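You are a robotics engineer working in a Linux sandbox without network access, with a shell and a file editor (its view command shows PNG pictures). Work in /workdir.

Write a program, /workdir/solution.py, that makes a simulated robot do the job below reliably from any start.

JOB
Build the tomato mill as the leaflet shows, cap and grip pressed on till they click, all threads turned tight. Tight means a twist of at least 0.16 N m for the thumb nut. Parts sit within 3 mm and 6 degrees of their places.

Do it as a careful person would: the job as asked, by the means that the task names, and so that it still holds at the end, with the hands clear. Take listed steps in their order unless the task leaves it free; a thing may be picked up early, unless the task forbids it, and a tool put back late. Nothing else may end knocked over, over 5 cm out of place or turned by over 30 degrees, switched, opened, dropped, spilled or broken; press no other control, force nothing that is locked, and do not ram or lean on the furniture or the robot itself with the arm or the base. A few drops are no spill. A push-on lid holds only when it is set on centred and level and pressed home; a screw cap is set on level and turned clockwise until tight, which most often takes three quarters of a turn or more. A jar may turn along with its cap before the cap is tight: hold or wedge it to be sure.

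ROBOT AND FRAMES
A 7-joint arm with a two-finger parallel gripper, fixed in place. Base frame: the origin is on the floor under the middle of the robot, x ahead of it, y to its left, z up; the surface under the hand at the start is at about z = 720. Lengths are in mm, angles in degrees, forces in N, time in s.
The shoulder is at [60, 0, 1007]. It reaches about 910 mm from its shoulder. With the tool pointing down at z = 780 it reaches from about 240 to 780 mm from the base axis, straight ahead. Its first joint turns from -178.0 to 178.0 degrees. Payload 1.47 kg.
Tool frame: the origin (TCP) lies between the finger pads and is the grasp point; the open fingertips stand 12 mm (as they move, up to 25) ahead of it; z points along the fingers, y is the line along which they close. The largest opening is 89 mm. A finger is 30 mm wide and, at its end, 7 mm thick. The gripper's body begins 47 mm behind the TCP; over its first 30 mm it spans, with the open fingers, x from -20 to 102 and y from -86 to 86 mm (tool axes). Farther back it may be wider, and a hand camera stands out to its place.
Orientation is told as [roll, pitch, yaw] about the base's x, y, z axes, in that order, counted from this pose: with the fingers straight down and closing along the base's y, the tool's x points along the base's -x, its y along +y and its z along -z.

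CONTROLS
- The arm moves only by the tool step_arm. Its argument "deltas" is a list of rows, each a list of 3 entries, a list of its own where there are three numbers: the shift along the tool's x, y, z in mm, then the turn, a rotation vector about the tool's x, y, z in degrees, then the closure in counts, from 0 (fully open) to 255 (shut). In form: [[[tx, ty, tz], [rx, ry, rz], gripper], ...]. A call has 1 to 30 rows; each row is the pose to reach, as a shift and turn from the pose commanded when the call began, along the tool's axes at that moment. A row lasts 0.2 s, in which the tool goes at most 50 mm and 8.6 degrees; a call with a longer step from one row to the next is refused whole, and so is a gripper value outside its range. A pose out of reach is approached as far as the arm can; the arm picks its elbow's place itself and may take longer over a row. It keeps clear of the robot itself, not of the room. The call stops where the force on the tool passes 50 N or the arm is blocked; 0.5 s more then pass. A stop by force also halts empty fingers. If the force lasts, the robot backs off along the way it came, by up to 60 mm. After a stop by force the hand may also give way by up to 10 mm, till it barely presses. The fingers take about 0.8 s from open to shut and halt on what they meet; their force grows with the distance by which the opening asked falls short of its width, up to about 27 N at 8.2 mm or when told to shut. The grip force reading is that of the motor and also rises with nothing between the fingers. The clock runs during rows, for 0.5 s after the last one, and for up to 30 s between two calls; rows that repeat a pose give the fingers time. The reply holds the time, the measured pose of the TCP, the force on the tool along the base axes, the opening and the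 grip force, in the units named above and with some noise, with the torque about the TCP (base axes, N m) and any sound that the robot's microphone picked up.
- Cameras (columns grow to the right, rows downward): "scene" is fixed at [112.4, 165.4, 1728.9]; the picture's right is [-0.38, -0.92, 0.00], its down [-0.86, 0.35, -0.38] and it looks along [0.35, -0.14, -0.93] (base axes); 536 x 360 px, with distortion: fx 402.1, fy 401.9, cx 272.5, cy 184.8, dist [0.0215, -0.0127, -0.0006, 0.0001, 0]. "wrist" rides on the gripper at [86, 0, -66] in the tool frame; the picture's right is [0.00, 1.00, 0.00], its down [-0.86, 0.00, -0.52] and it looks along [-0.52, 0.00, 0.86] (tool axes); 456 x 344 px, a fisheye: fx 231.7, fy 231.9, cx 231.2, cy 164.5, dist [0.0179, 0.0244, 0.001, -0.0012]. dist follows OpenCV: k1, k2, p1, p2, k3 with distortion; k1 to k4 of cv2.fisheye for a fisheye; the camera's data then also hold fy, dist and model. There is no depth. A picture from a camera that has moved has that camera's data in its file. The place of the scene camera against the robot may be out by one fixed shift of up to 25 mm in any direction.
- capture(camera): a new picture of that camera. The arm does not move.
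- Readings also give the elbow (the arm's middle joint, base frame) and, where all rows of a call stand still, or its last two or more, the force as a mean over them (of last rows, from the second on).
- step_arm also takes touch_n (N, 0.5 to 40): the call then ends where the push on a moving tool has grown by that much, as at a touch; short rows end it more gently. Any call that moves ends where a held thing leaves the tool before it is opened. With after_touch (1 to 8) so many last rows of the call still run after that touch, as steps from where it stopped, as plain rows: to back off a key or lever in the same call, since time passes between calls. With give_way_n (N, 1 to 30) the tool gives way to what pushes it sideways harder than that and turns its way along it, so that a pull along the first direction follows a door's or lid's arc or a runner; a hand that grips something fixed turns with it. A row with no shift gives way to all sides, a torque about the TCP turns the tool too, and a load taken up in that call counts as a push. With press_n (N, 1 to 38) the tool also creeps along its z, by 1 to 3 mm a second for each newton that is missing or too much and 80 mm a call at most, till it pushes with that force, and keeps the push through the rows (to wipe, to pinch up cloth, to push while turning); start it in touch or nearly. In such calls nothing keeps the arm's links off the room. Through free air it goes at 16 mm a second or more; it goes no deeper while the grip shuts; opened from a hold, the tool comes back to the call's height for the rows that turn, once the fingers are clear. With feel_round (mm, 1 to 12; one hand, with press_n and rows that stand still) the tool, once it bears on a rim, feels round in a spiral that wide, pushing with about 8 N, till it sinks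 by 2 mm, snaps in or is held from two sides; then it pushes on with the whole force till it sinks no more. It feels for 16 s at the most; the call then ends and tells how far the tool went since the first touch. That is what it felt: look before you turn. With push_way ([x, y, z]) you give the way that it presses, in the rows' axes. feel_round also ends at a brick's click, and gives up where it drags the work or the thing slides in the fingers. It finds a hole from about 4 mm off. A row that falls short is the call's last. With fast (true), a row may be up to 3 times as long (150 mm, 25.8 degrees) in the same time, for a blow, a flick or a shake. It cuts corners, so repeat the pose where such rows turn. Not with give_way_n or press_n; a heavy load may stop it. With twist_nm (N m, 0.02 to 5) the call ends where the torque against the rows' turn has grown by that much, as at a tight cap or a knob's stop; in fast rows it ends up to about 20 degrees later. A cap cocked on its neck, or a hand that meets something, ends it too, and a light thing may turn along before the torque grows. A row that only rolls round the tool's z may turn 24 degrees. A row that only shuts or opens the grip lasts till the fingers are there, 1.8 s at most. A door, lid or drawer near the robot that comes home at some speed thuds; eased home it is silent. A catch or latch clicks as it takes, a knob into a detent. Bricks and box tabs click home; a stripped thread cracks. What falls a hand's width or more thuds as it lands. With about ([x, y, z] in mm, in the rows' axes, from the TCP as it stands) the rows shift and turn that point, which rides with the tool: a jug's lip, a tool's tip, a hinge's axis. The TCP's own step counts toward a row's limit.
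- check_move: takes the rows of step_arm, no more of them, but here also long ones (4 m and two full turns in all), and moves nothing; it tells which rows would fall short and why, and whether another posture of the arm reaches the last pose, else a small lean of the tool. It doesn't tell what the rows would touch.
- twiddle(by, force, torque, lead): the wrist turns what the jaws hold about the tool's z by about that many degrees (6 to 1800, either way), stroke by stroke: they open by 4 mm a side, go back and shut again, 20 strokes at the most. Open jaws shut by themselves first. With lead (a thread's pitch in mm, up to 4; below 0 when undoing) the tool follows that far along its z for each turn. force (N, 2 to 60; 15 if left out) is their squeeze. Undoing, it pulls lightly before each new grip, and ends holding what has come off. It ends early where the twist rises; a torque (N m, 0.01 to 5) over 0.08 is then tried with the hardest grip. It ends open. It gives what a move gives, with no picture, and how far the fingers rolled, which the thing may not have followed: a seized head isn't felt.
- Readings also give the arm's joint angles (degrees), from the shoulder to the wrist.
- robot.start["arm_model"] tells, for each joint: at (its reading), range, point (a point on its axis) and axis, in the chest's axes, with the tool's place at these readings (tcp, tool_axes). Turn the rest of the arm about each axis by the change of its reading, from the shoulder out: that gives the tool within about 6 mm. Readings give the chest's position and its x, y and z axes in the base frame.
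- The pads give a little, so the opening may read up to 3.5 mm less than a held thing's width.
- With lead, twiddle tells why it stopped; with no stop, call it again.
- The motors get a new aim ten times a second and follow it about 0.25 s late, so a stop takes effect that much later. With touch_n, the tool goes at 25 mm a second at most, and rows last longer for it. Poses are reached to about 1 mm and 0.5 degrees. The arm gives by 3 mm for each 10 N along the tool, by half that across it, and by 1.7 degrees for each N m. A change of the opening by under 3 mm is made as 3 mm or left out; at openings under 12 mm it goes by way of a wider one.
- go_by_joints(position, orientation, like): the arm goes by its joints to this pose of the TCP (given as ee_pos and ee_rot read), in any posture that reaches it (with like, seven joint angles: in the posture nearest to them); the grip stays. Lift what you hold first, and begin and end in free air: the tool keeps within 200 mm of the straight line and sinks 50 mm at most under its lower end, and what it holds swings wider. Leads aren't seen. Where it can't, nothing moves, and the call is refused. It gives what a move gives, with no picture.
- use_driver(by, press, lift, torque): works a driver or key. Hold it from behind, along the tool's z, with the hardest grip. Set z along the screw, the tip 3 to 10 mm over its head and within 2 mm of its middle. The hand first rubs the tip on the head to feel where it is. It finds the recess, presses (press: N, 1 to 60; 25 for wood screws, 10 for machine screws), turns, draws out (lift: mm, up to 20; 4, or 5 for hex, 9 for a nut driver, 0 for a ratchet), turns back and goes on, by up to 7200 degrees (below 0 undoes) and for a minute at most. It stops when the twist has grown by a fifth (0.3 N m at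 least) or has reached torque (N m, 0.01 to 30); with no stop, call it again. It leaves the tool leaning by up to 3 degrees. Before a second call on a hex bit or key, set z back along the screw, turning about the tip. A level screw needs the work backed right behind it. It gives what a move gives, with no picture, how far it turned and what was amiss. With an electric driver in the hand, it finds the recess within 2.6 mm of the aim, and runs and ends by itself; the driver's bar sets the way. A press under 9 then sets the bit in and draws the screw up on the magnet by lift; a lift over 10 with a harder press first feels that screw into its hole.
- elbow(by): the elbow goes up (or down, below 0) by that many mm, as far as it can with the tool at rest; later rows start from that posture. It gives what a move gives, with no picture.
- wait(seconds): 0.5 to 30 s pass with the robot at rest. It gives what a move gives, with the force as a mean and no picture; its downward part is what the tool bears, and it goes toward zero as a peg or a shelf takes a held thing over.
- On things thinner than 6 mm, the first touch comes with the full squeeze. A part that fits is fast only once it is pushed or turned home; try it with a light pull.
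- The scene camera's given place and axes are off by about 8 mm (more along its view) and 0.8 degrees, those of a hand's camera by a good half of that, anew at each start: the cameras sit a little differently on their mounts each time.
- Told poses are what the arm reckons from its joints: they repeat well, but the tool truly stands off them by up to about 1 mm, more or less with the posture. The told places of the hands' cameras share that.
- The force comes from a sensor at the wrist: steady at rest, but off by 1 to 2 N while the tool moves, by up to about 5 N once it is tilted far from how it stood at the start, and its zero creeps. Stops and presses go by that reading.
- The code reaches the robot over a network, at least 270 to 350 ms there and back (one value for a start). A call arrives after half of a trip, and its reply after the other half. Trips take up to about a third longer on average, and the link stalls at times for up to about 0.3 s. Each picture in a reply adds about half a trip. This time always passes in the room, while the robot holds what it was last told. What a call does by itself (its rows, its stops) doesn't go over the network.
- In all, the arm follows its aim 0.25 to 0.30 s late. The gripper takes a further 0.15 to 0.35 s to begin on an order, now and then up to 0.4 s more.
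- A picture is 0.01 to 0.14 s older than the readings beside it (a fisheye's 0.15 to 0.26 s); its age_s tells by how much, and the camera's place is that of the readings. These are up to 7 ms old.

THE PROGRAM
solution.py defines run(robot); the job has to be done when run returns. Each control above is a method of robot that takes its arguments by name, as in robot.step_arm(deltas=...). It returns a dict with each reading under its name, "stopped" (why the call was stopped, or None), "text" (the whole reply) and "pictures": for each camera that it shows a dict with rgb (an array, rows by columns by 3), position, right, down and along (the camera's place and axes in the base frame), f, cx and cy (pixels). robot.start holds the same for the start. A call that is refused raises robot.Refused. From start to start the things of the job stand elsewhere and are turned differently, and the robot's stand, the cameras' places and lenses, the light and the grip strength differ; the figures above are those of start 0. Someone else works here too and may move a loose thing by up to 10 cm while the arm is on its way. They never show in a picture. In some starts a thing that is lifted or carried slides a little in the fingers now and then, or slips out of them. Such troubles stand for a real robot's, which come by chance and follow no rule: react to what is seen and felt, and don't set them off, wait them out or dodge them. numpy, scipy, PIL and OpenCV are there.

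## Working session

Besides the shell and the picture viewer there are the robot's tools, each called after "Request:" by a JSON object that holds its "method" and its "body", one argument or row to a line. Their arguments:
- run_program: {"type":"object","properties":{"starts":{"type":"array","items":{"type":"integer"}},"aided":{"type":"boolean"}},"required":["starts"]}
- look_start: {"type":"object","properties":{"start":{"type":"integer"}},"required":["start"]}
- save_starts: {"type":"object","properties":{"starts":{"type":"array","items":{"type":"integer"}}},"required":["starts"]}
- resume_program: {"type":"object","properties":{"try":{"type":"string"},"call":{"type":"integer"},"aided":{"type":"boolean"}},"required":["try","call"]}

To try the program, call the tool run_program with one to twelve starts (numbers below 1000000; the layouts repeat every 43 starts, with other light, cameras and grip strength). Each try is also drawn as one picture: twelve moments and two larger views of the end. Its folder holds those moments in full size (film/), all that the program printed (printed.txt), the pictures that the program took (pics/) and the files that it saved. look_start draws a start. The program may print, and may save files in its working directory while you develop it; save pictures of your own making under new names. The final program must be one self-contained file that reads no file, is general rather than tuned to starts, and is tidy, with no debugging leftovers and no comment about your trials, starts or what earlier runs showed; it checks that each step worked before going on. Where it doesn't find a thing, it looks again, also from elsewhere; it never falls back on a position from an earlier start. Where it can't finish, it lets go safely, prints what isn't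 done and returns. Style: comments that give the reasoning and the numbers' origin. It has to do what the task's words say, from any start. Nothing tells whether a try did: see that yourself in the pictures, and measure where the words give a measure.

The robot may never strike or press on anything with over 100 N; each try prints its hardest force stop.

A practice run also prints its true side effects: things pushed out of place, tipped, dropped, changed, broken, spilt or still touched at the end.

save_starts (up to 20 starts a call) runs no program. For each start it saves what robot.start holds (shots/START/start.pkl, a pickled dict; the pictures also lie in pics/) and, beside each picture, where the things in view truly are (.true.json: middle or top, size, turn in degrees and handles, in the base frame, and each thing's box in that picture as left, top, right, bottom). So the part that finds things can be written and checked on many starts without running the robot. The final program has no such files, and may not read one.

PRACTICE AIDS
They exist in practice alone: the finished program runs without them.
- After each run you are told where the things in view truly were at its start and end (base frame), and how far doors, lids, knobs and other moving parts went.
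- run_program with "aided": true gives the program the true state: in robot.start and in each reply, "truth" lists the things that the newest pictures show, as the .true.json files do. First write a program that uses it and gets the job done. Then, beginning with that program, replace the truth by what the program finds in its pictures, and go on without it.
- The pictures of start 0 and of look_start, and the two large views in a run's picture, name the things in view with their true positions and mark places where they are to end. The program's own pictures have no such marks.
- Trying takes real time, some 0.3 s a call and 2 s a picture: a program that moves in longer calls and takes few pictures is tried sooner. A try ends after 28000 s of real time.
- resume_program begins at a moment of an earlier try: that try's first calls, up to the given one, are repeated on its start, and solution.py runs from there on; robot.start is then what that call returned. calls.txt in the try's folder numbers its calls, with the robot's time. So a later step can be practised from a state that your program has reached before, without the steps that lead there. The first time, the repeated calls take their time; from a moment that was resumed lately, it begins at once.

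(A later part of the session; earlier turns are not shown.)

```bash
cd /workdir; python3 -c "
import json,collections,pickle
by=collections.defaultdict(list)
for s in range(47):
    seen={}
    for c in ['scene','wrist']:
        for t in json.load(open(f'shots/{s}/pics/000_{c}.true.json'))['things']:
            seen[(t['name'],tuple(t['centre']))]=t
    for t in seen.values(): by[t['name']].append((s,t))
for n,l in by.items():
    print('==',n,len(l), set(tuple(t['size']) for s,t in l), set(k for s,t in l for k in t))
    print('; '.join(f\"{s}:{int(t['centre'][0])},{int(t['centre'][1])},{int(t['centre'][2])} y{int(t['yaw'])}\"+(f\" T{t['tilt']}\" if t['tilt'] else '') for s,t in l))
"
```

```text
== mill stand 47 {(220.0, 140.0, 176.0)} {'name', 'tilt', 'yaw', 'centre', 'size', 'box', 'foot_top_z'}
0:476,1,808 y-88; 1:485,123,808 y-159; 2:464,88,808 y-114; 3:545,43,808 y85; 4:439,49,808 y85; 5:413,-10,808 y94; 6:485,0,808 y-90; 7:459,6,808 y-165; 8:269,414,808 y-48; 9:204,436,808 y-141; 10:402,373,808 y28; 11:342,366,808 y74; 12:378,378,808 y-45; 13:409,334,808 y-124; 14:318,369,808 y32; 15:461,-59,808 y-15; 16:373,374,808 y-110; 17:448,-54,808 y89; 18:250,435,808 y-129; 19:485,100,808 y-90; 20:330,394,808 y-43; 21:476,-48,808 y-89; 22:379,415,808 y36; 23:485,0,808 y-90; 24:337,450,808 y-43; 25:383,447,808 y-49; 26:542,342,808 y-42; 27:463,58,808 y-91; 28:399,482,808 y-176; 29:452,17,808 y-178; 30:205,444,808 y-109; 31:340,351,808 y33; 32:459,4,808 y-91; 33:257,394,808 y67; 34:378,321,808 y31; 35:415,-70,808 y171; 36:376,320,808 y-136; 37:370,341,808 y73; 38:477,-44,808 y-92; 39:405,404,808 y-51; 40:394,323,808 y-12; 41:371,368,808 y-44; 42:485,0,808 y-90; 43:476,1,808 y-88; 44:485,123,808 y-159; 45:464,88,808 y-114; 46:545,43,808 y85
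== catch bowl 47 {(114.0, 114.0, 51.0)} {'name', 'tilt', 'yaw', 'centre', 'size', 'box', 'foot_top_z'}
0:558,201,755 y176; 1:593,307,755 y-175; 2:607,320,755 y-135; 3:727,222,753 y65 T13; 4:536,261,755 y-91; 5:590,214,755 y-13; 6:575,205,755 y40; 7:632,222,753 y92 T13; 8:213,694,755 y137; 9:188,705,755 y-71; 10:368,604,755 y-47; 11:261,580,755 y-44; 12:318,621,755 y-93; 13:408,613,755 y-165; 14:305,623,755 y-131; 15:550,170,755 y93; 16:316,635,755 y-57; 17:628,160,753 y82 T12; 18:226,670,755 y-46; 19:611,309,755 y-31; 20:299,668,752 y-29 T11; 21:552,148,755 y14; 22:301,612,755 y-42; 23:544,199,755 y101; 24:287,735,752 y10 T11; 25:262,601,755 y-142; 26:435,533,755 y-42; 27:548,273,755 y-130; 28:298,685,755 y-45; 29:559,189,755 y-138; 30:156,685,755 y-45; 31:303,613,755 y-121; 32:524,224,755 y-90; 33:251,708,752 y-44 T11; 34:336,619,755 y-60; 35:517,115,755 y79; 36:336,529,752 y35 T11; 37:332,623,753 y-143 T13; 38:580,199,755 y-89; 39:303,628,755 y-43; 40:333,579,755 y-45; 41:283,571,755 y137; 42:580,205,755 y176; 43:558,201,755 y176; 44:593,307,755 y-175; 45:607,320,755 y-135; 46:727,222,753 y65 T13
== red hopper 47 {(212.0, 139.0, 65.0)} {'name', 'tilt', 'yaw', 'centre', 'size', 'box', 'foot_top_z'}
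0:344,305,762 y-165; 1:348,380,762 y-64; 2:427,388,762 y-90; 3:480,340,762 y-90; 4:371,328,762 y-91; 5:348,251,762 y128; 6:357,238,762 y84; 7:388,289,762 y-92; 8:44,532,762 y-166; 9:-26,543,762 y-85; 10:203,538,762 y-47; 11:99,507,762 y-44; 12:124,412,762 y-44; 13:198,483,762 y-1; 14:97,500,762 y-75; 15:302,185,762 y-92; 16:132,500,762 y-53; 17:338,202,762 y-100; 18:39,580,762 y95; 19:379,392,762 y21; 20:51,478,762 y-70; 21:378,226,762 y-85; 22:140,501,762 y38; 23:395,294,762 y-90; 24:52,530,762 y-24; 25:76,500,762 y116; 26:264,438,762 y42; 27:377,340,762 y-92; 28:134,615,762 y-45; 29:325,266,762 y91; 30:-7,615,762 y-45; 31:120,550,762 y151; 32:358,237,762 y-89; 33:23,520,762 y159; 34:143,459,762 y-76; 35:337,257,762 y-91; 36:90,443,762 y5; 37:96,471,762 y-116; 38:399,249,762 y103; 39:144,539,762 y-42; 40:170,509,762 y-45; 41:116,469,762 y117; 42:433,295,762 y-90; 43:344,305,762 y-165; 44:348,380,762 y-64; 45:427,388,762 y-90; 46:480,340,762 y-90
== sieve disc 47 {(97.0, 97.0, 23.0)} {'name', 'tilt', 'yaw', 'centre', 'size', 'box', 'foot_top_z'}
0:539,367,741 y-90; 1:535,502,741 y-85; 2:602,467,741 y-90; 3:727,409,739 y-70 T10; 4:547,407,741 y-91; 5:545,350,741 y-89; 6:542,361,741 y-88; 7:566,362,741 y-92; 8:95,760,741 y-45; 9:53,787,741 y-46; 10:275,717,741 y-47; 11:163,689,741 y-44; 12:167,690,741 y-45; 13:278,709,741 y-47; 14:169,709,741 y-47; 15:506,313,741 y-97; 16:213,716,741 y-44; 17:555,320,741 y-90; 18:143,778,741 y-46; 19:624,476,741 y-179; 20:180,778,739 y49 T9; 21:545,320,741 y-85; 22:199,717,741 y-42; 23:571,372,741 y-90; 24:96,749,741 y47; 25:163,751,741 y-45; 26:333,638,741 y-42; 27:554,414,741 y-92; 28:201,796,741 y-45; 29:538,342,741 y-97; 30:41,774,741 y-41; 31:200,737,741 y-131; 32:533,370,741 y-90; 33:105,748,741 y-46; 34:182,691,741 y-39; 35:606,289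,739 y86 T10; 36:217,727,739 y-138 T9; 37:161,672,741 y-44; 38:548,322,741 y-87; 39:201,722,741 y-42; 40:237,689,741 y-45; 41:173,704,741 y-44; 42:609,375,741 y-90; 43:539,367,741 y-90; 44:535,502,741 y-85; 45:602,467,741 y-90; 46:727,409,739 y-70 T10
== mill paddle 47 {(88.0, 88.0, 125.0)} {'name', 'tilt', 'yaw', 'centre', 'size', 'box', 'foot_top_z'}
0:481,-390,792 y-3; 1:492,-232,792 y69; 2:483,-268,793 y15 T5; 3:508,-327,792 y91; 4:412,-335,792 y155; 5:441,-391,792 y-92; 6:440,-384,792 y-89; 7:473,-380,792 y177; 8:551,170,792 y-45; 9:516,205,792 y-45; 10:693,99,792 y-45; 11:616,83,792 y-41; 12:604,83,792 y-45; 13:696,86,792 y-47; 14:587,134,792 y-45; 15:463,-424,792 y-86; 16:658,134,792 y-42; 17:460,-420,792 y-90; 18:545,174,792 y-39; 19:464,-290,792 y-85; 20:559,64,792 y-72; 21:420,-452,792 y56; 22:652,95,793 y-96 T3; 23:382,-396,792 y34; 24:617,190,793 y-21 T3; 25:622,170,792 y-45; 26:772,5,792 y151; 27:397,-329,792 y97; 28:666,175,792 y-48; 29:456,-396,792 y-61; 30:560,207,792 y157; 31:561,81,792 y-36; 32:445,-374,792 y-93; 33:551,170,792 y-45; 34:622,99,792 y-45; 35:436,-420,792 y-96; 36:591,45,792 y-35; 37:689,132,792 y-31; 38:490,-438,792 y100; 39:658,134,792 y-45; 40:692,66,792 y-45; 41:622,99,792 y-45; 42:460,-370,792 y-90; 43:481,-390,792 y-3; 44:492,-232,792 y69; 45:483,-268,793 y15 T5; 46:508,-327,792 y91
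== press weight 47 {(40.0, 40.0, 16.0)} {'name', 'tilt', 'yaw', 'centre', 'size', 'box', 'foot_top_z'}
0:501,-210,738 y106; 1:495,-115,738 y-90; 2:439,-181,738 y23; 3:576,-212,738 y-91; 4:522,-276,738 y180; 5:472,-206,738 y-10; 6:349,-194,738 y85; 7:363,-389,738 y82; 8:447,192,738 y-111; 9:516,323,738 y-74; 10:618,219,738 y-131; 11:584,190,738 y-90; 12:570,178,738 y-101; 13:552,173,738 y105; 14:330,188,736 y109 T29; 15:491,-317,738 y-86; 16:557,221,738 y-137; 17:495,-315,738 y-90; 18:427,170,738 y-64; 19:490,-182,738 y-85; 20:489,166,738 y-166; 21:513,-313,738 y6; 22:608,233,738 y-45; 23:572,-225,738 y163; 24:383,266,738 y-105; 25:523,255,738 y86; 26:885,126,738 y175; 27:602,-100,736 y7 T27; 28:621,277,738 y-48; 29:294,-373,738 y69; 30:504,312,738 y-73; 31:496,266,738 y127; 32:485,-271,738 y-93; 33:501,242,738 y82; 34:372,125,738 y-43; 35:489,-274,738 y160; 36:548,172,738 y127; 37:576,216,738 y-123; 38:480,-345,738 y-67; 39:554,219,738 y-33; 40:659,180,738 y128; 41:582,176,738 y156; 42:470,-241,738 y140; 43:501,-210,738 y106; 44:495,-115,738 y-90; 45:439,-181,738 y23; 46:576,-212,738 y-91
== orange sleeve 94 {(20.0, 20.0, 20.0)} {'name', 'tilt', 'yaw', 'centre', 'size', 'box', 'foot_top_z'}
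0:428,-138,729 y-3 T90; 0:445,-310,740 y53; 1:585,-22,740 y76; 1:456,-40,740 y-50; 2:559,-272,740 y-48; 2:408,-114,740 y-101; 3:682,-287,740 y-88; 3:647,-284,740 y-165; 4:513,-77,729 y3 T90; 4:345,-76,729 y8 T90; 5:551,-227,740 y-153; 5:364,-201,740 y-98; 6:588,-346,740 y-53; 6:589,-244,740 y-51; 7:582,-235,740 y14; 7:496,-286,740 y175; 8:511,414,740 y103; 8:491,128,740 y-147; 9:409,342,740 y105; 9:462,116,740 y-179; 10:457,201,729 y50 T90; 10:571,185,740 y-9; 11:689,162,740 y33; 11:491,221,740 y109; 12:425,247,729 y32 T90; 12:496,152,740 y-25; 13:764,189,740 y-47; 13:642,140,740 y-119; 14:493,179,740 y3; 14:694,215,740 y86; 15:572,-229,740 y-44; 15:592,-390,740 y153; 16:731,254,740 y-75; 16:433,238,729 y-133 T90; 17:537,-384,740 y161; 17:521,-218,740 y-38; 18:397,290,740 y83; 18:502,267,740 y40; 19:558,-196,740 y25; 19:599,-112,740 y4; 20:556,186,740 y13; 20:445,196,740 y-133; 21:559,-375,740 y46; 21:567,-246,740 y55; 22:537,257,740 y-20; 22:515,161,740 y-132; 23:415,-150,730 y168; 23:517,-280,740 y178; 24:658,336,740 y-52; 24:573,405,740 y-59; 25:724,255,740 y-40; 25:600,296,740 y-107; 26:688,235,740 y-82; 26:776,247,740 y-44; 27:533,-285,740 y-39; 27:385,-93,730 y-60; 28:599,346,740 y132; 28:661,349,740 y-43; 29:598,-316,740 y23; 29:462,-168,740 y145; 30:514,381,740 y9; 30:363,289,740 y26; 31:477,315,740 y178; 31:525,226,740 y-33; 32:348,-397,740 y-63; 32:535,-227,740 y155; 33:524,306,740 y-83; 33:342,279,730 y118; 34:440,163,740 y53; 34:646,282,740 y121; 35:526,-218,740 y81; 35:523,-340,740 y58; 36:526,290,740 y-50; 36:651,181,740 y-141; 37:646,207,740 y40; 37:626,300,740 y-25; 38:602,-437,740 y40; 38:598,-293,740 y-122; 39:650,238,740 y-101; 39:590,173,740 y131; 40:758,171,740 y-45; 40:699,271,740 y-117; 41:699,237,740 y150; 41:391,193,729 y47 T90; 42:376,-348,740 y-53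; 42:389,-127,729 y-178 T90; 43:428,-138,729 y-3 T90; 43:445,-310,740 y53; 44:585,-22,740 y76; 44:456,-40,740 y-50; 45:559,-272,740 y-48; 45:408,-114,740 y-101; 46:682,-287,740 y-88; 46:647,-284,740 y-165
== bridge bar 47 {(212.0, 30.0, 10.0)} {'name', 'tilt', 'yaw', 'centre', 'size', 'box', 'foot_top_z'}
0:282,-265,732 y-99 T13; 1:284,-175,731 y88 T21; 2:295,-123,735 y91; 3:421,-244,735 y-88; 4:320,-240,735 y-90; 5:304,-306,735 y-92; 6:298,-307,735 y-89; 7:296,-289,735 y-93; 8:329,154,734 y-53 T17; 9:322,158,733 y139 T21; 10:502,79,735 y-52; 11:464,31,735 y-41; 12:396,105,735 y124; 13:606,-22,735 y-48; 14:513,86,735 y-49; 15:317,-324,735 y103; 16:505,84,735 y-42; 17:310,-239,735 y105; 18:395,116,735 y-39; 19:311,-169,735 y108; 20:326,168,735 y116 T12; 21:317,-362,735 y-93; 22:502,92,735 y-45; 23:296,-294,735 y-91; 24:459,125,735 y157; 25:467,127,735 y-45; 26:638,19,735 y-44; 27:297,-155,735 y-109; 28:567,81,735 y-61; 29:312,-198,735 y105; 30:350,228,735 y137; 31:431,92,735 y-45; 32:309,-287,735 y-93; 33:396,127,735 y-45; 34:468,10,733 y138 T22; 35:304,-327,735 y-96; 36:511,-35,732 y130 T18; 37:467,57,735 y-45; 38:285,-367,731 y90 T24; 39:502,92,735 y-45; 40:537,24,735 y-45; 41:467,57,735 y-45; 42:299,-157,735 y81 T7; 43:282,-265,732 y-99 T13; 44:284,-175,731 y88 T21; 45:295,-123,735 y91; 46:421,-244,735 y-88
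== flanged bush 47 {(26.0, 25.0, 20.0)} {'name', 'tilt', 'yaw', 'centre', 'size', 'box', 'foot_top_z'}
0:400,-367,740 y-22; 1:442,-96,740 y64; 2:593,-160,740 y44; 3:665,-202,740 y117; 4:506,-203,740 y-122; 5:543,-279,740 y-135; 6:450,-213,740 y163; 7:541,-210,740 y-138; 8:625,200,740 y110; 9:564,267,740 y-119; 10:766,132,740 y-33; 11:508,163,740 y-111; 12:629,227,740 y-45; 13:707,206,740 y141; 14:584,258,740 y27; 15:550,-301,740 y-29; 16:640,286,740 y175; 17:580,-337,740 y-90; 18:455,222,740 y-121; 19:606,-297,740 y166; 20:631,148,740 y151; 21:436,-333,740 y-116; 22:619,383,740 y46; 23:508,-354,740 y-67; 24:485,383,740 y47; 25:532,144,740 y-142; 26:690,59,740 y11; 27:579,-253,740 y-1; 28:704,251,740 y157; 29:558,-395,740 y-50; 30:409,301,740 y116; 31:664,230,740 y113; 32:366,-337,740 y-99; 33:507,80,740 y-83; 34:622,223,740 y-44; 35:574,-335,740 y64; 36:479,233,740 y-43; 37:544,146,740 y179; 38:395,-310,740 y69; 39:554,320,740 y108; 40:581,173,740 y-179; 41:580,248,740 y-143; 42:535,-360,740 y-79; 43:400,-367,740 y-22; 44:442,-96,740 y64; 45:593,-160,740 y44; 46:665,-202,740 y117
== mill crank 47 {(78.0, 20.0, 34.0)} {'name', 'tilt', 'yaw', 'centre', 'size', 'box', 'foot_top_z'}
0:568,-281,747 y-13; 1:347,-79,747 y73; 2:367,-241,747 y72; 3:477,-190,747 y-88; 4:395,-204,747 y163; 5:398,-279,747 y121; 6:373,-289,747 y-89; 7:372,-277,747 y-93; 8:358,295,737 y-132; 9:402,227,747 y-45; 10:632,274,747 y135; 11:501,98,747 y-41; 12:490,104,747 y-45; 13:558,267,737 y-136; 14:463,245,747 y-47; 15:404,-295,747 y10; 16:554,124,747 y128; 17:395,-324,747 y-90; 18:331,259,746 y-16 T14; 19:405,-190,747 y175; 20:439,62,747 y44; 21:384,-220,747 y-69; 22:448,227,747 y-11; 23:386,-260,747 y-39; 24:501,260,747 y177; 25:651,252,747 y138; 26:742,157,747 y64; 27:395,-224,747 y-90; 28:553,203,747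 y-48; 29:396,-269,747 y-92; 30:440,251,747 y15; 31:427,218,747 y-74; 32:402,-246,747 y-40; 33:438,192,747 y-45; 34:508,121,747 y-45; 35:353,-352,747 y-103; 36:353,86,729 y-57 T90; 37:508,121,747 y-45; 38:463,-222,747 y93; 39:584,95,747 y120; 40:564,74,747 y-54; 41:508,121,747 y-45; 42:395,-274,747 y-90; 43:568,-281,747 y-13; 44:347,-79,747 y73; 45:367,-241,747 y72; 46:477,-190,747 y-88
== thumb nut 94 {(28.0, 28.0, 15.0)} {'name', 'tilt', 'yaw', 'centre', 'size', 'box', 'foot_top_z'}
0:605,-171,737 y-168; 0:494,-295,737 y-64; 1:392,-225,737 y-164; 1:589,-176,737 y-35; 2:591,-87,737 y150; 2:518,-150,737 y138; 3:677,-123,737 y-178; 3:684,-345,737 y-178; 4:604,-174,737 y-62; 4:536,-346,737 y77; 5:544,-168,730 y56 T19; 5:519,-379,737 y-83; 6:462,-159,732 y-61 T44; 6:534,-342,737 y-178; 7:452,-194,737 y16; 7:450,-293,737 y-132; 8:465,330,737 y-95; 8:583,254,737 y44; 9:438,445,730 y-157 T22; 9:622,269,737 y-135; 10:642,320,737 y-135; 10:740,247,737 y-14; 11:524,271,737 y153; 11:551,329,737 y-157; 12:518,313,733 y-102 T52; 12:685,174,737 y-37; 13:632,301,737 y178; 13:594,81,737 y14; 14:502,365,733 y-98 T53; 14:390,100,737 y117; 15:450,-200,732 y172 T44; 15:584,-446,737 y-176; 16:555,311,737 y-21; 16:761,203,737 y-132; 17:440,-302,737 y-24; 17:547,-452,737 y-143; 18:635,269,737 y-74; 18:612,220,737 y60; 19:487,-62,732 y10 T45; 19:539,-253,737 y101; 20:536,355,737 y-135; 20:670,175,737 y143; 21:483,-207,737 y-162; 21:580,-450,737 y180; 22:556,349,732 y-24 T44; 22:780,219,737 y-36; 23:484,-152,731 y-93 T39; 23:566,-369,737 y22; 24:511,449,730 y-174 T19; 24:693,269,737 y-135; 25:571,390,737 y-135; 25:621,345,737 y-146; 26:722,275,737 y-52; 26:578,148,737 y110; 27:577,-158,737 y86; 27:580,-350,737 y180; 28:595,417,730 y-133 T19; 28:486,194,737 y-143; 29:464,-212,737 y-180; 29:583,-203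,737 y-20; 30:455,461,732 y-98 T44; 30:622,269,737 y-135; 31:533,340,737 y160; 31:693,198,737 y-135; 32:504,-152,730 y108 T22; 32:547,-353,737 y-80; 33:578,294,737 y137; 33:645,246,737 y-134; 34:614,316,737 y25; 34:689,207,737 y-43; 35:574,-241,737 y174; 35:515,-396,737 y-135; 36:713,158,737 y-167; 36:690,231,737 y-170; 37:571,320,737 y-135; 37:578,16,737 y-49; 38:588,-195,730 y7 T20; 38:376,-418,737 y-141; 39:465,266,734 y-137 T90; 39:740,180,737 y-21; 40:655,289,737 y38; 40:723,199,737 y78; 41:452,224,737 y13; 41:728,163,737 y-135; 42:604,-161,737 y-90; 42:580,-400,737 y-180; 43:605,-171,737 y-168; 43:494,-295,737 y-64; 44:392,-225,737 y-164; 44:589,-176,737 y-35; 45:591,-87,737 y150; 45:518,-150,737 y138; 46:677,-123,737 y-178; 46:684,-345,737 y-178
== red cap 47 {(19.0, 19.0, 16.0)} {'name', 'tilt', 'yaw', 'centre', 'size', 'box', 'foot_top_z'}
0:344,-346,738 y161; 1:542,-84,738 y77; 2:449,-100,738 y-115; 3:520,-237,738 y129; 4:458,-248,738 y-77; 5:298,-151,729 y170 T87; 6:520,-217,738 y-176; 7:456,-239,738 y-57; 8:424,296,738 y64; 9:393,296,738 y150; 10:771,194,738 y77; 11:379,133,738 y-112; 12:581,250,738 y-115; 13:601,220,738 y-159; 14:515,254,738 y-67; 15:395,-202,732 y-138 T39; 16:422,188,738 y-31; 17:462,-214,738 y127; 18:540,306,738 y141; 19:598,-76,738 y-118; 20:556,294,738 y48; 21:525,-414,738 y-103; 22:367,147,728 y-11 T180; 23:380,-189,738 y-54; 24:467,338,738 y114; 25:565,105,738 y5; 26:707,191,738 y118; 27:475,-318,738 y76; 28:457,271,738 y-38; 29:520,-168,738 y50; 30:446,141,738 y128; 31:501,193,738 y-105; 32:570,-173,738 y180; 33:479,417,729 y43 T89; 34:521,53,738 y7; 35:430,-321,738 y-158; 36:448,132,738 y-67; 37:549,286,738 y-50; 38:540,-248,738 y166; 39:617,309,738 y-54; 40:678,237,738 y-91; 41:549,221,738 y-55; 42:524,-160,738 y-166; 43:344,-346,738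 y161; 44:542,-84,738 y77; 45:449,-100,738 y-115; 46:520,-237,738 y129
== wooden grip 47 {(22.0, 22.0, 38.0)} {'name', 'tilt', 'yaw', 'centre', 'size', 'box', 'foot_top_z'}
0:382,-205,741 y119 T90; 1:576,-129,741 y88 T90; 2:367,-107,741 y67 T89; 3:458,-123,741 y-71 T90; 4:440,-108,741 y-58 T88; 5:365,-387,741 y-17 T90; 6:363,-385,741 y-119 T90; 7:356,-164,741 y166 T90; 8:514,85,741 y-90 T90; 9:471,290,741 y-150 T90; 10:504,230,737 y135 T116; 11:451,257,731 y126 T90; 12:513,24,741 y65 T90; 13:416,170,731 y132 T90; 14:423,206,741 y147 T90; 15:532,-214,741 y140 T90; 16:475,248,741 y167 T90; 17:377,-427,741 y-139 T90; 18:422,259,741 y-138 T90; 19:543,-24,731 y-76 T90; 20:594,266,741 y4 T90; 21:599,-306,741 y-170 T90; 22:722,184,741 y10 T90; 23:429,-198,741 y140 T90; 24:573,301,741 y99 T90; 25:510,179,741 y-66 T90; 26:545,136,736 y92 T109; 27:578,-212,741 y108 T90; 28:747,289,741 y-85 T90; 29:516,-228,741 y141 T90; 30:381,344,741 y-58 T90; 31:602,218,741 y76 T90; 32:289,-122,731 y112 T90; 33:618,207,741 y170 T90; 34:517,171,741 y-91 T90; 35:394,-205,741 y-107 T90; 36:380,208,731 y134 T90; 37:467,233,741 y119 T90; 38:326,-162,731 y-133 T90; 39:474,183,741 y49 T90; 40:451,123,741 y49 T90; 41:494,203,741 y123 T90; 42:371,-197,741 y-173 T89; 43:382,-205,741 y119 T90; 44:576,-129,741 y88 T90; 45:367,-107,741 y67 T89; 46:458,-123,741 y-71 T90
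== mill parts board 28 {(270.0, 320.0, 26.0)} {'name', 'tilt', 'yaw', 'centre', 'size', 'box', 'foot_top_z'}
0:454,-295,733 y-90; 2:449,-197,733 y-88; 4:455,-240,733 y-90; 6:433,-304,733 y-89; 7:431,-297,733 y-93; 10:633,152,733 y-45; 11:553,132,733 y-41; 12:543,136,733 y-45; 13:638,141,733 y-47; 14:527,187,733 y-45; 15:452,-344,733 y-86; 16:595,184,733 y-42; 21:455,-340,733 y-90; 22:598,188,733 y-45; 23:431,-297,733 y-91; 24:527,258,733 y-45; 27:455,-240,733 y-90; 29:456,-287,733 y-92; 30:456,258,733 y-45; 31:527,187,733 y-45; 32:444,-294,733 y-93; 33:491,223,733 y-45; 36:562,152,733 y-45; 37:562,152,733 y-45; 38:455,-340,733 y-90; 40:632,119,733 y-45; 44:455,-140,733 y-90; 45:449,-197,733 y-88
== hopper board 18 {(270.0, 320.0, 10.0)} {'name', 'tilt', 'yaw', 'centre', 'size', 'box', 'foot_top_z'}
1:442,414,725 y-85; 3:555,340,725 y-90; 5:446,268,725 y-89; 8:81,633,725 y-45; 17:455,240,725 y-90; 18:126,651,725 y-46; 19:469,395,725 y-90; 20:117,598,725 y-45; 25:148,624,725 y-45; 26:326,510,725 y-42; 28:187,668,725 y-45; 34:183,563,725 y-39; 35:434,227,725 y-91; 39:194,595,725 y-42; 41:160,576,725 y-44; 42:508,295,725 y-90; 43:440,287,725 y-90; 46:555,340,725 y-90
```

View /workdir/runs/004_start4/pics/000_scene.png

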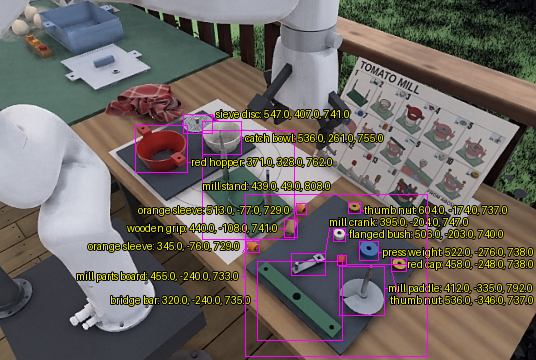

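```bash
mkdir -p /workdir/dev; cd /workdir/dev; cat > base0.py <<'EOF'
import numpy as np, cv2, pickle, time
from scipy.spatial.transform import Rotation as Rot
R0 = np.diag([-1., 1., -1.])
def unit(v):
    v=np.asarray(v,float); return v/np.linalg.norm(v,axis=-1,keepdims=True)
def rpy(r,p,y): return Rot.from_euler('xyz',[r,p,y],degrees=True).as_matrix()@R0
def rv(v): return Rot.from_rotvec(np.asarray(v,float),degrees=True).as_matrix()
def torv(R): return Rot.from_matrix(R).as_rotvec(degrees=True)
def rays(c,uv):
    uv=np.asarray(uv,float).reshape(-1,1,2)
    K=np.array([[c['f'],0,c['cx']],[0,c['fy'],c['cy']],[0,0,1.]])
    D=np.array(c['dist'],float)
    n=(cv2.fisheye.undistortPoints(uv,K,D) if c['model']=='fisheye' else cv2.undistortPoints(uv,K,D)).reshape(-1,2)
    return unit(n[:,:1]*np.array(c['right'])+n[:,1:]*np.array(c['down'])+np.array(c['along']))
def onz(c,uv,z):
    d=rays(c,uv); p=np.array(c['position']); return p+d*((z-p[2])/d[:,2:])
def proj(c,P):
    P=np.asarray(P,float); sh=P.shape[:-1]
    q=(P.reshape(-1,3)-np.array(c['position']))@np.array([c['right'],c['down'],c['along']]).T
    D=c['dist']
    if c['model']=='fisheye':
        r=np.hypot(q[:,0],q[:,1])+1e-9; t=np.arctan2(r,q[:,2]); t2=t*t
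        s=t*(1+t2*(D[0]+t2*(D[1]+t2*(D[2]+t2*D[3]))))/r
        x,y=q[:,0]*s,q[:,1]*s
    else:
        a,b=q[:,0]/q[:,2],q[:,1]/q[:,2]; r2=a*a+b*b; s=1+r2*(D[0]+r2*(D[1]+r2*D[4]))
        x=a*s+2*D[2]*a*b+D[3]*(r2+2*a*a); y=b*s+D[2]*(r2+2*b*b)+2*D[3]*a*b
    return np.stack([c['f']*x+c['cx'],c['fy']*y+c['cy']],-1).reshape(sh+(2,))
class Arm:
    def __init__(s,robot):
        s.r=robot; s.g=0; s.take(robot.start); s.shots=[]
    def take(s,o):
        s.o=o; s.p=np.array(o['ee_pos'],float); s.R=rpy(*o['ee_rot']); return o
    def go(s,p=None,R=None,g=None,step=45,turn=8,hold=0,**kw):
        p=s.p if p is None else np.asarray(p,float); R=s.R if R is None else R
        if g is not None: s.g=g
        while True:
            d=s.R.T@(p-s.p); w=torv(s.R.T@R)
            n=int(max(1,np.ceil(np.linalg.norm(d)/step),np.ceil(np.linalg.norm(w)/turn)))
            m=min(n,30-hold)
            rows=[[list(map(float,d*(i+1)/n)),list(map(float,w*(i+1)/n)),int(s.g)] for i in range(m)]
            if m==n: rows+=[rows[-1]]*hold
            o=s.take(s.r.step_arm(deltas=rows,**kw))
            if o['stopped']: print('  stopped:',o['stopped'])
            if m==n or o['stopped']: return o
    def shot(s,cam='wrist',tag=''):
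        o=s.r.capture(camera=cam)
        c=dict(o['pictures'][cam]); c['p']=s.p.copy(); c['R']=s.R.copy(); c['truth']=o.get('truth'); c['tag']=tag; c['w']=s.o['grip_width']
        s.shots.append(c); return c
    def save(s): pickle.dump(s.shots,open('shots.pkl','wb'))
    def show(s,t=''):
        o=s.o; print(t,'t',o['time_s'],'p',o['ee_pos'],'r',o['ee_rot'],'F',o['wrist_force'],'T',o['ft_torque'],'w',o['grip_width'],'gf',o['gripper_force'],'q',o['joint angles'],o['stopped'])
CAM=np.array([86,0,-66.]); ALONG=unit([-0.517,0,0.856])
def lookat(P,dist,yaw,pitch):
    R=rpy(0,pitch,yaw); return np.asarray(P,float)-R@ALONG*dist-R@CAM,R
EOF
python3 -c "
from base0 import *
d=pickle.load(open('../shots/0/start.pkl','rb'))
c=d['pictures']['scene']
B=onz(c,np.array([[728,360],[1130,240]])/3,722); print(B)
for z in (880,900,920,940): print(z,onz(c,np.array([[645,35]])/3,z))
d=pickle.load(open('../shots/4/start.pkl','rb'))
"
cat > e1.py <<'EOF'
def run(robot):
    a=Arm(robot)
    print(robot.start.keys())
    a.go([400,-180,1000],rpy(0,0,0)); a.show()
    print(a.o['text']); print(a.o.keys())
    a.shot()
    p,R=lookat([735,-170,830],300,0,-20); a.go(p,R); a.show(); a.shot()
    a.save()
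EOF
cat base0.py e1.py > ../solution.py
```

```text
[[ 712.36323835   11.57693613  722.        ]
 [ 688.31446418 -411.61521145  722.        ]]
880 [[968.78783741 -16.21691794 880.        ]]
900 [[948.6114247  -11.93804133 900.        ]]
920 [[928.435012    -7.65916471 920.        ]]
940 [[908.25859929  -3.3802881  940.        ]]
```

Request:
{"method": "run_program", "body": {
  "starts": [0],
  "aided": true
}}

```text
start 0: the program ran to its end; ended at 5 s after 4 calls; force stops 0; side effects: none; picture: runs/005_start0/film.png
truly, at the start (base frame, mm): mill stand middle [476.0, 1.0, 808.0], turned -88.0 degrees; catch bowl middle [558.0, 201.0, 755.0], turned 176.0 degrees; red hopper middle [344.0, 305.0, 762.0], turned -165.0 degrees; sieve disc middle [539.0, 367.0, 741.0], turned -90.0 degrees; mill paddle middle [481.0, -390.0, 792.0], turned -3.0 degrees; press weight middle [501.0, -210.0, 738.0], turned 106.0 degrees; orange sleeve middle [428.0, -138.0, 729.0], turned -3.0 degrees; orange sleeve middle [445.0, -310.0, 740.0], turned 53.0 degrees; bridge bar middle [282.0, -265.0, 732.0], turned -99.0 degrees; flanged bush middle [400.0, -367.0, 740.0], turned -22.0 degrees; mill crank middle [568.0, -281.0, 747.0], turned -13.0 degrees; thumb nut middle [605.0, -171.0, 737.0], turned -168.0 degrees; thumb nut middle [494.0, -295.0, 737.0], turned -64.0 degrees; red cap middle [344.0, -346.0, 738.0], turned 161.0 degrees; wooden grip middle [382.0, -205.0, 741.0], turned 119.0 degrees; mill parts board middle [454.0, -295.0, 733.0], turned -90.0 degrees
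truly, at the end (base frame, mm): mill stand middle [476.0, 1.0, 808.0], turned -88.0 degrees; catch bowl middle [558.0, 201.0, 755.0], turned 176.0 degrees; red hopper middle [344.0, 305.0, 762.0], turned -165.0 degrees; sieve disc middle [539.0, 367.0, 741.0], turned -90.0 degrees; mill paddle middle [481.0, -390.0, 792.0], turned -3.0 degrees; press weight middle [501.0, -210.0, 738.0], turned 106.0 degrees; orange sleeve middle [428.0, -138.0, 729.0], turned -3.0 degrees; orange sleeve middle [445.0, -310.0, 740.0], turned 53.0 degrees; bridge bar middle [282.0, -265.0, 732.0], turned -99.0 degrees; mill crank middle [568.0, -281.0, 747.0], turned -13.0 degrees; thumb nut middle [605.0, -171.0, 737.0], turned -168.0 degrees; thumb nut middle [494.0, -295.0, 737.0], turned -64.0 degrees; red cap middle [344.0, -346.0, 738.0], turned 161.0 degrees; wooden grip middle [382.0, -205.0, 741.0], turned 119.0 degrees; mill leaflet middle [790.0, -186.0, 853.0], turned -94.0 degrees; mill parts board middle [454.0, -295.0, 733.0], turned -90.0 degrees
dict_keys(['stopped', 'text', 'time_s', 'ee_pos', 'ee_rot', 'wrist_force', 'ft_torque', 'grip_width', 'gripper_force', 'joint angles', 'elbow', 'chest position', 'chest axes', 'truth', 'pictures', 'arm_model'])
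 t 1.8 p [400.2, -179.2, 1000.0] r [-0.2, 0.1, 0.1] F [-0.1, 0.5, 0.0] T [-0.07, -0.03, 0.0] w 88.8 gf 0.1 q [-43.5, -18.2, 14.1, 129.4, 4.5, 68.3, 148.2] None
time_s: 1.8
ee_pos: [400.2, -179.2, 1000.0]
ee_rot: [-0.2, 0.1, 0.1]
wrist_force: [-0.1, 0.5, 0.0]
ft_torque: [-0.07, -0.03, 0.0]
grip_width: 88.8
gripper_force: 0.1
joint angles: [-43.5, -18.2, 14.1, 129.4, 4.5, 68.3, 148.2]
elbow: [38.1, 39.1, 1300.9]
joints allow a turn about the tool's z of: [30.0, -360.0]
chest position: [0.0, -0.0, 1007.1]
chest axes: [[1.0, 0.0, -0.0001], [0.0, 1.0, 0.0], [0.0001, 0.0, 1.0]]
dict_keys(['stopped', 'text', 'time_s', 'ee_pos', 'ee_rot', 'wrist_force', 'ft_torque', 'grip_width', 'gripper_force', 'joint angles', 'elbow', "joints allow a turn about the tool's z of", 'chest position', 'chest axes', 'truth', 'pictures'])
 t 4.2 p [604.5, -171.0, 986.1] r [0.1, -20.0, -0.1] F [-0.1, 0.2, 0.5] T [-0.02, 0.0, -0.01] w 88.8 gf 0.1 q [-37.6, 6.2, 18.9, 113.3, 6.7, 42.2, 156.7] None
```

```bash
cd /workdir; ls -R runs/005_start0; cat runs/005_start0/calls.txt; cd dev; python3 -c "
from base0 import *
S=pickle.load(open('../runs/005_start0/shots.pkl','rb'))
cv2.imwrite('../v/a.png',np.hstack([cv2.resize(c['rgb'][...,::-1],None,fx=2,fy=2,interpolation=cv2.INTER_CUBIC) for c in S]))
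for t in S[1]['truth']['things'] if isinstance(S[1]['truth'],dict) else S[1]['truth']: print(t)
"
```

```text
runs/005_start0:
calls.txt
film
film.png
pics
printed.txt
shots.pkl
solution.py

runs/005_start0/film:
00_0s.png
01_0s.png
02_0s.png
03_0s.png
04_0s.png
05_0s.png
06_5s.png
07_5s.png
08_5s.png
09_5s.png
10_5s.png
11_5s.png

runs/005_start0/pics:
000_scene.json
000_scene.png
000_wrist.json
000_wrist.png
002_wrist.json
002_wrist.png
004_wrist.json
004_wrist.png
1 1.8 s step_arm
2 2.1 s capture
3 4.2 s step_arm
4 4.5 s capture
{'name': 'mill stand', 'centre': [476.0, 1.0, 808.0], 'size': [220.0, 140.0, 176.0], 'yaw': -88.0, 'tilt': 0, 'foot_top_z': [720.0, 896.0]}
{'name': 'catch bowl', 'centre': [558.0, 201.0, 755.0], 'size': [114.0, 114.0, 51.0], 'yaw': 176.0, 'tilt': 0, 'foot_top_z': [730.0, 781.0]}
{'name': 'red hopper', 'centre': [344.0, 305.0, 762.0], 'size': [212.0, 139.0, 65.0], 'yaw': -165.0, 'tilt': 0, 'foot_top_z': [730.0, 795.0]}
{'name': 'sieve disc', 'centre': [539.0, 367.0, 741.0], 'size': [97.0, 97.0, 23.0], 'yaw': -90.0, 'tilt': 0, 'foot_top_z': [730.0, 753.0]}
{'name': 'mill paddle', 'centre': [481.0, -390.0, 792.0], 'size': [88.0, 88.0, 125.0], 'yaw': -3.0, 'tilt': 0, 'foot_top_z': [730.0, 855.0]}
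{'name': 'press weight', 'centre': [501.0, -210.0, 738.0], 'size': [40.0, 40.0, 16.0], 'yaw': 106.0, 'tilt': 0, 'foot_top_z': [730.0, 746.0]}
{'name': 'orange sleeve', 'centre': [428.0, -138.0, 729.0], 'size': [20.0, 20.0, 20.0], 'yaw': -3.0, 'tilt': 90, 'foot_top_z': [716.0, 742.0]}
{'name': 'orange sleeve', 'centre': [445.0, -310.0, 740.0], 'size': [20.0, 20.0, 20.0], 'yaw': 53.0, 'tilt': 0, 'foot_top_z': [730.0, 750.0]}
{'name': 'bridge bar', 'centre': [282.0, -265.0, 732.0], 'size': [212.0, 30.0, 10.0], 'yaw': -99.0, 'tilt': 13, 'foot_top_z': [720.0, 745.0]}
{'name': 'flanged bush', 'centre': [400.0, -367.0, 740.0], 'size': [26.0, 25.0, 20.0], 'yaw': -22.0, 'tilt': 0, 'foot_top_z': [730.0, 750.0]}
{'name': 'mill crank', 'centre': [568.0, -281.0, 747.0], 'size': [78.0, 20.0, 34.0], 'yaw': -13.0, 'tilt': 0, 'foot_top_z': [730.0, 764.0]}
{'name': 'thumb nut', 'centre': [605.0, -171.0, 737.0], 'size': [28.0, 28.0, 15.0], 'yaw': -168.0, 'tilt': 0, 'foot_top_z': [730.0, 745.0]}
{'name': 'thumb nut', 'centre': [494.0, -295.0, 737.0], 'size': [28.0, 28.0, 15.0], 'yaw': -64.0, 'tilt': 0, 'foot_top_z': [730.0, 745.0]}
{'name': 'red cap', 'centre': [344.0, -346.0, 738.0], 'size': [19.0, 19.0, 16.0], 'yaw': 161.0, 'tilt': 0, 'foot_top_z': [730.0, 746.0]}
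{'name': 'wooden grip', 'centre': [382.0, -205.0, 741.0], 'size': [22.0, 22.0, 38.0], 'yaw': 119.0, 'tilt': 90, 'foot_top_z': [730.0, 752.0]}
{'name': 'mill leaflet', 'centre': [790.0, -186.0, 853.0], 'size': [420.0, 193.0, 265.0], 'yaw': -94.0, 'tilt': 0, 'foot_top_z': [720.0, 985.0]}
```

View /workdir/v/a.png

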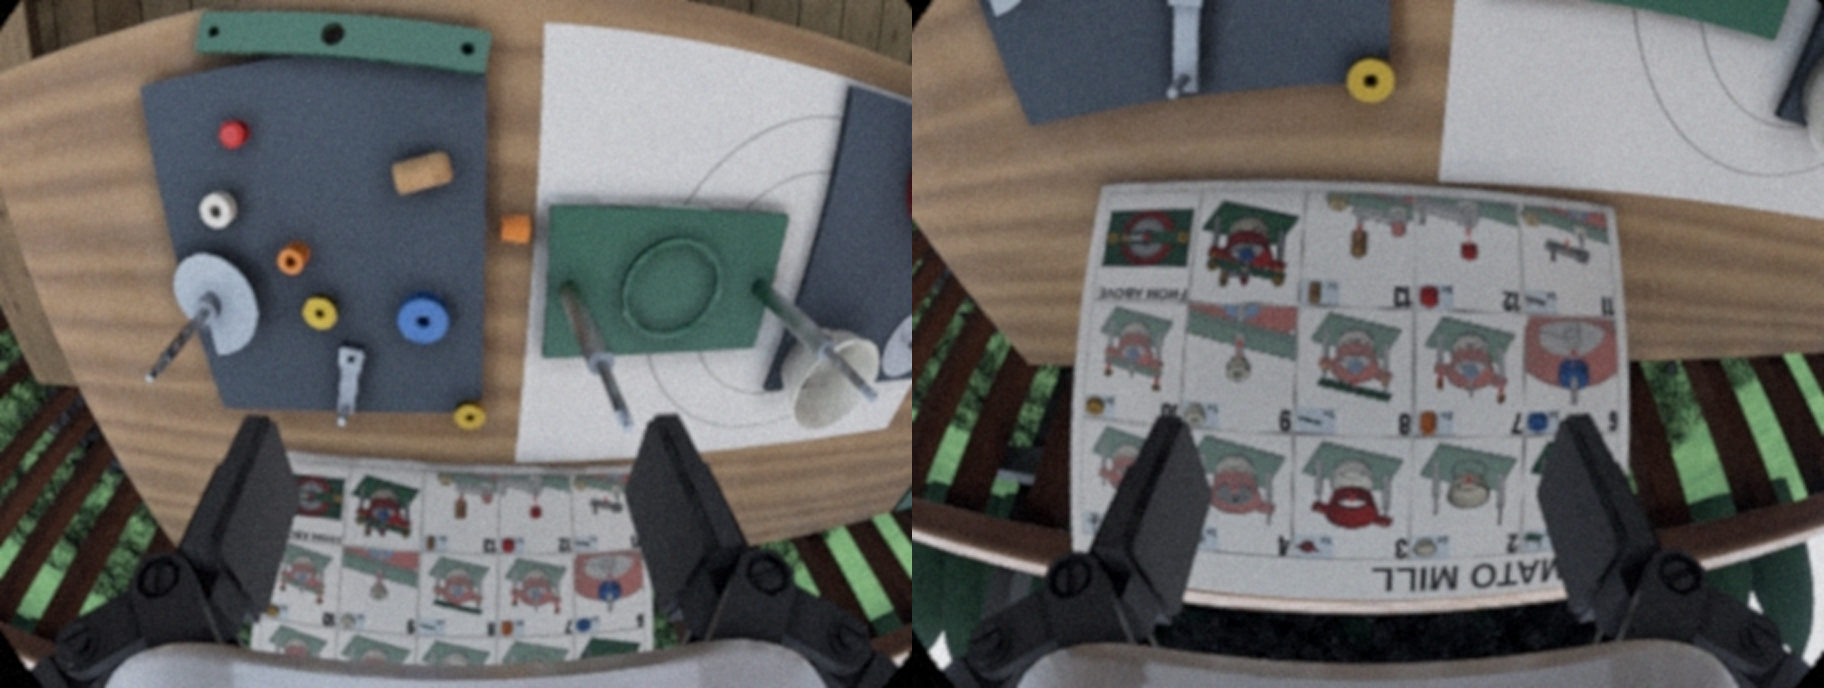

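View /workdir/runs/005_start0/film.png

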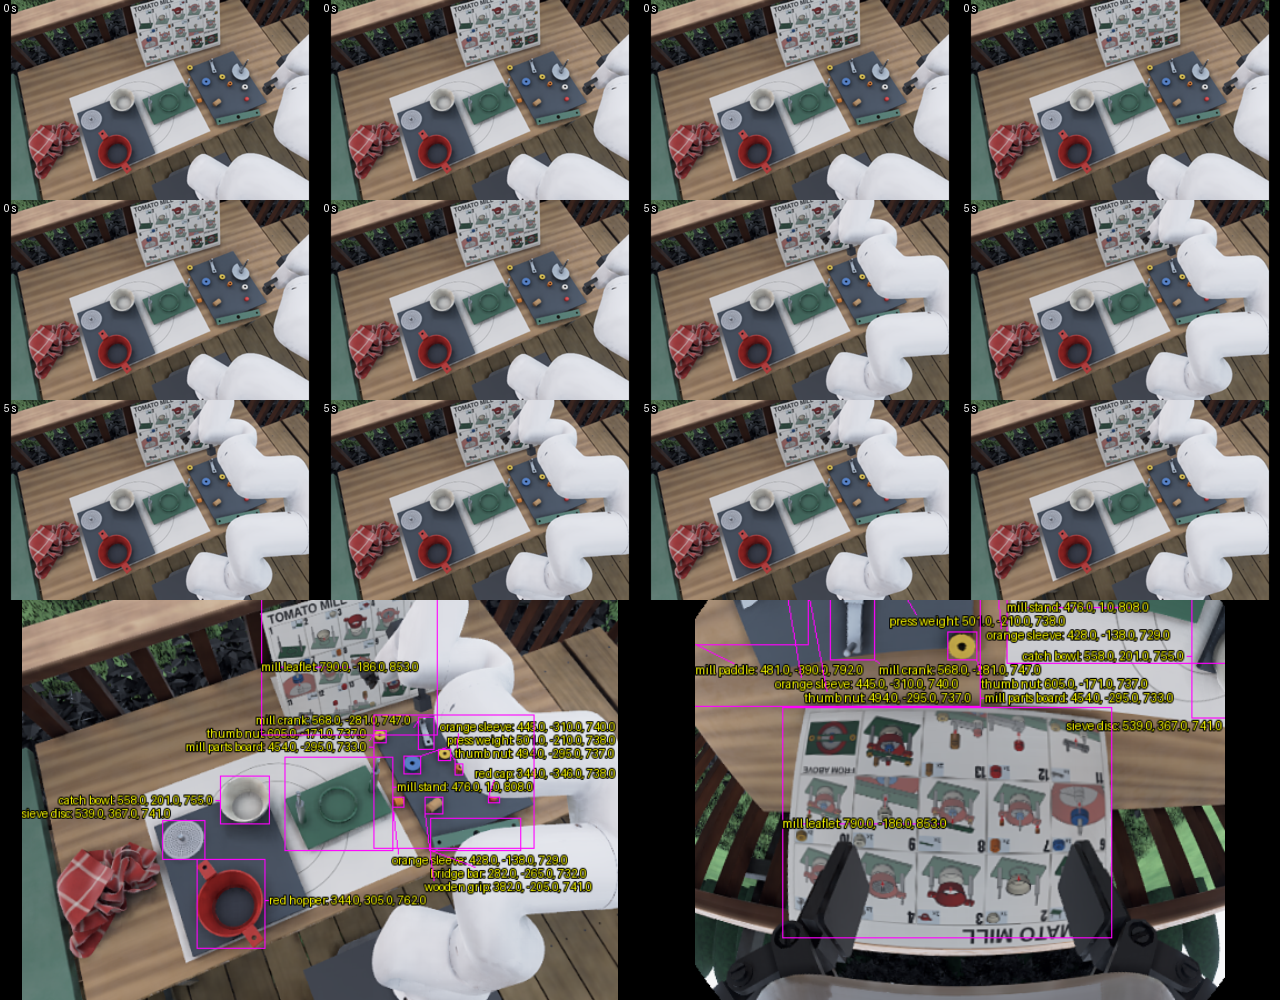

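```bash
cd /workdir/dev; cat > e1.py <<'EOF'
def run(robot):
    a=Arm(robot)
    a.go([400,-180,1020],rpy(0,0,0))
    Z=rv([0,0,-4]); O=np.array([699,-181,722.]); U=Z@np.array([np.cos(1.1),0,np.sin(1.1)]); X=Z@np.array([0,-1,0.])
    for j,v in enumerate((220,135,52)):
        for u in (-165,-82,0,82,165)[::1 if j%2==0 else -1]:
            p,R=lookat(O+u*X+v*U,160,-4,-30); a.go(p,R,hold=1); a.show(); a.shot(tag=(u,v))
    a.save()
EOF
cat base0.py e1.py > ../solution.py
```

```text
(no output)
```

Request:
{"method": "run_program", "body": {
  "starts": [0]
}}

```text
start 0: the program ran to its end; ended at 36 s after 31 calls; force stops 0; side effects: none; picture: runs/006_start0/film.png
truly, at the start (base frame, mm): mill stand middle [476.0, 1.0, 808.0], turned -88.0 degrees; catch bowl middle [558.0, 201.0, 755.0], turned 176.0 degrees; red hopper middle [344.0, 305.0, 762.0], turned -165.0 degrees; sieve disc middle [539.0, 367.0, 741.0], turned -90.0 degrees; mill paddle middle [481.0, -390.0, 792.0], turned -3.0 degrees; press weight middle [501.0, -210.0, 738.0], turned 106.0 degrees; orange sleeve middle [428.0, -138.0, 729.0], turned -3.0 degrees; orange sleeve middle [445.0, -310.0, 740.0], turned 53.0 degrees; bridge bar middle [282.0, -265.0, 732.0], turned -99.0 degrees; flanged bush middle [400.0, -367.0, 740.0], turned -22.0 degrees; mill crank middle [568.0, -281.0, 747.0], turned -13.0 degrees; thumb nut middle [605.0, -171.0, 737.0], turned -168.0 degrees; thumb nut middle [494.0, -295.0, 737.0], turned -64.0 degrees; red cap middle [344.0, -346.0, 738.0], turned 161.0 degrees; wooden grip middle [382.0, -205.0, 741.0], turned 119.0 degrees; mill parts board middle [454.0, -295.0, 733.0], turned -90.0 degrees
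truly, at the end (base frame, mm): mill stand middle [476.0, 1.0, 808.0], turned -88.0 degrees; catch bowl middle [558.0, 201.0, 755.0], turned 176.0 degrees; red hopper middle [344.0, 305.0, 762.0], turned -165.0 degrees; sieve disc middle [539.0, 367.0, 741.0], turned -90.0 degrees; mill paddle middle [481.0, -390.0, 792.0], turned -3.0 degrees; press weight middle [501.0, -210.0, 738.0], turned 106.0 degrees; orange sleeve middle [428.0, -138.0, 729.0], turned -3.0 degrees; bridge bar middle [282.0, -265.0, 732.0], turned -99.0 degrees; mill crank middle [568.0, -281.0, 747.0], turned -13.0 degrees; thumb nut middle [605.0, -171.0, 737.0], turned -168.0 degrees; wooden grip middle [382.0, -205.0, 741.0], turned 119.0 degrees; mill leaflet middle [790.0, -186.0, 853.0], turned -94.0 degrees; mill parts board middle [454.0, -295.0, 733.0], turned -90.0 degrees
 t 5.7 p [778.1, -20.5, 981.1] r [0.0, -29.6, -4.1] F [-0.3, -0.1, -0.1] T [0.01, -0.04, 0.01] w 88.8 gf 0.1 q [12.5, 30.2, -17.5, 86.5, 11.9, 35.3, 175.8] None
 t 8.5 p [772.0, -103.7, 981.1] r [0.3, -30.3, -4.3] F [-0.4, -0.1, -0.1] T [0.01, -0.05, 0.0] w 88.8 gf 0.2 q [3.7, 30.0, -15.7, 86.6, 17.4, 35.0, 164.7] None
 t 10.5 p [766.1, -185.6, 981.8] r [-0.1, -30.1, -3.8] F [0.1, -0.1, 0.2] T [0.01, 0.03, 0.01] w 88.8 gf 0.1 q [-5.0, 32.6, -14.4, 81.9, 21.7, 38.3, 154.8] None
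 t 12.4 p [760.1, -268.3, 980.7] r [-0.1, -30.1, -3.8] F [-0.1, -0.1, 0.0] T [0.01, -0.01, 0.0] w 88.8 gf 0.1 q [-13.9, 37.7, -13.3, 73.3, 25.5, 43.2, 146.8] None
 t 14.4 p [754.8, -349.8, 980.7] r [0.1, -29.9, -4.3] F [-0.1, 0.1, 0.3] T [-0.02, 0.02, -0.02] w 88.8 gf 0.0 q [-22.8, 46.6, -12.5, 57.8, 27.7, 51.3, 142.3] None
 t 16.5 p [715.8, -346.7, 906.2] r [-0.1, -30.1, -3.7] F [-0.1, 0.0, 0.0] T [-0.01, -0.01, 0.0] w 88.8 gf 0.0 q [-23.0, 40.8, -10.1, 79.3, 32.6, 36.8, 132.3] None
 t 18.6 p [721.8, -266.0, 905.2] r [0.3, -29.7, -4.2] F [-0.2, -0.2, 0.2] T [0.02, -0.02, 0.01] w 88.8 gf 0.1 q [-13.9, 34.6, -11.6, 90.1, 31.4, 30.7, 138.6] None
 t 20.7 p [727.8, -182.7, 905.2] r [-0.3, -30.1, -3.8] F [0.2, -0.3, 0.0] T [0.04, 0.03, 0.01] w 88.8 gf 0.1 q [-5.2, 30.2, -12.0, 98.3, 27.1, 24.5, 147.8] None
 t 22.8 p [733.4, -101.2, 905.3] r [-0.3, -30.1, -3.8] F [0.2, 0.0, -0.1] T [0.0, 0.02, 0.0] w 88.8 gf 0.2 q [5.8, 28.2, -15.7, 102.4, 23.1, 21.5, 158.4] None
 t 24.9 p [739.3, -18.4, 905.6] r [0.1, -29.7, -4.1] F [-0.1, -0.4, -0.1] T [0.04, -0.01, 0.01] w 88.8 gf 0.2 q [19.9, 29.2, -23.1, 102.4, 21.9, 21.9, 168.1] None
 t 26.9 p [702.0, -15.6, 831.5] r [0.1, -30.2, -4.1] F [-0.3, -0.1, -0.1] T [0.01, -0.05, 0.01] w 88.8 gf 0.1 q [18.6, 31.0, -18.0, 113.1, 32.2, 8.4, 158.8] None
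 t 29.0 p [695.5, -98.1, 831.8] r [0.1, -30.2, -4.1] F [0.2, 0.2, 0.2] T [-0.02, 0.03, -0.01] w 88.8 gf 0.2 q [4.4, 30.1, -11.3, 112.3, 36.6, 9.6, 145.5] None
 t 31.0 p [689.5, -181.5, 831.1] r [0.1, -30.2, -4.1] F [0.1, -0.3, 0.0] T [0.03, 0.02, 0.0] w 88.8 gf 0.1 q [-7.6, 31.7, -7.5, 108.3, 40.0, 13.2, 134.1] None
 t 33.0 p [685.1, -262.1, 832.2] r [0.3, -29.7, -4.0] F [-0.1, -0.2, 0.2] T [0.02, 0.01, 0.01] w 88.8 gf 0.1 q [-16.5, 35.3, -7.2, 100.9, 40.8, 19.9, 126.9] None
 t 35.0 p [677.4, -345.0, 830.8] r [-0.3, -29.9, -4.0] F [-0.3, 0.1, -0.5] T [-0.02, -0.07, -0.01] w 88.8 gf 0.1 q [-25.9, 40.5, -5.6, 91.7, 39.2, 25.2, 122.3] None
```

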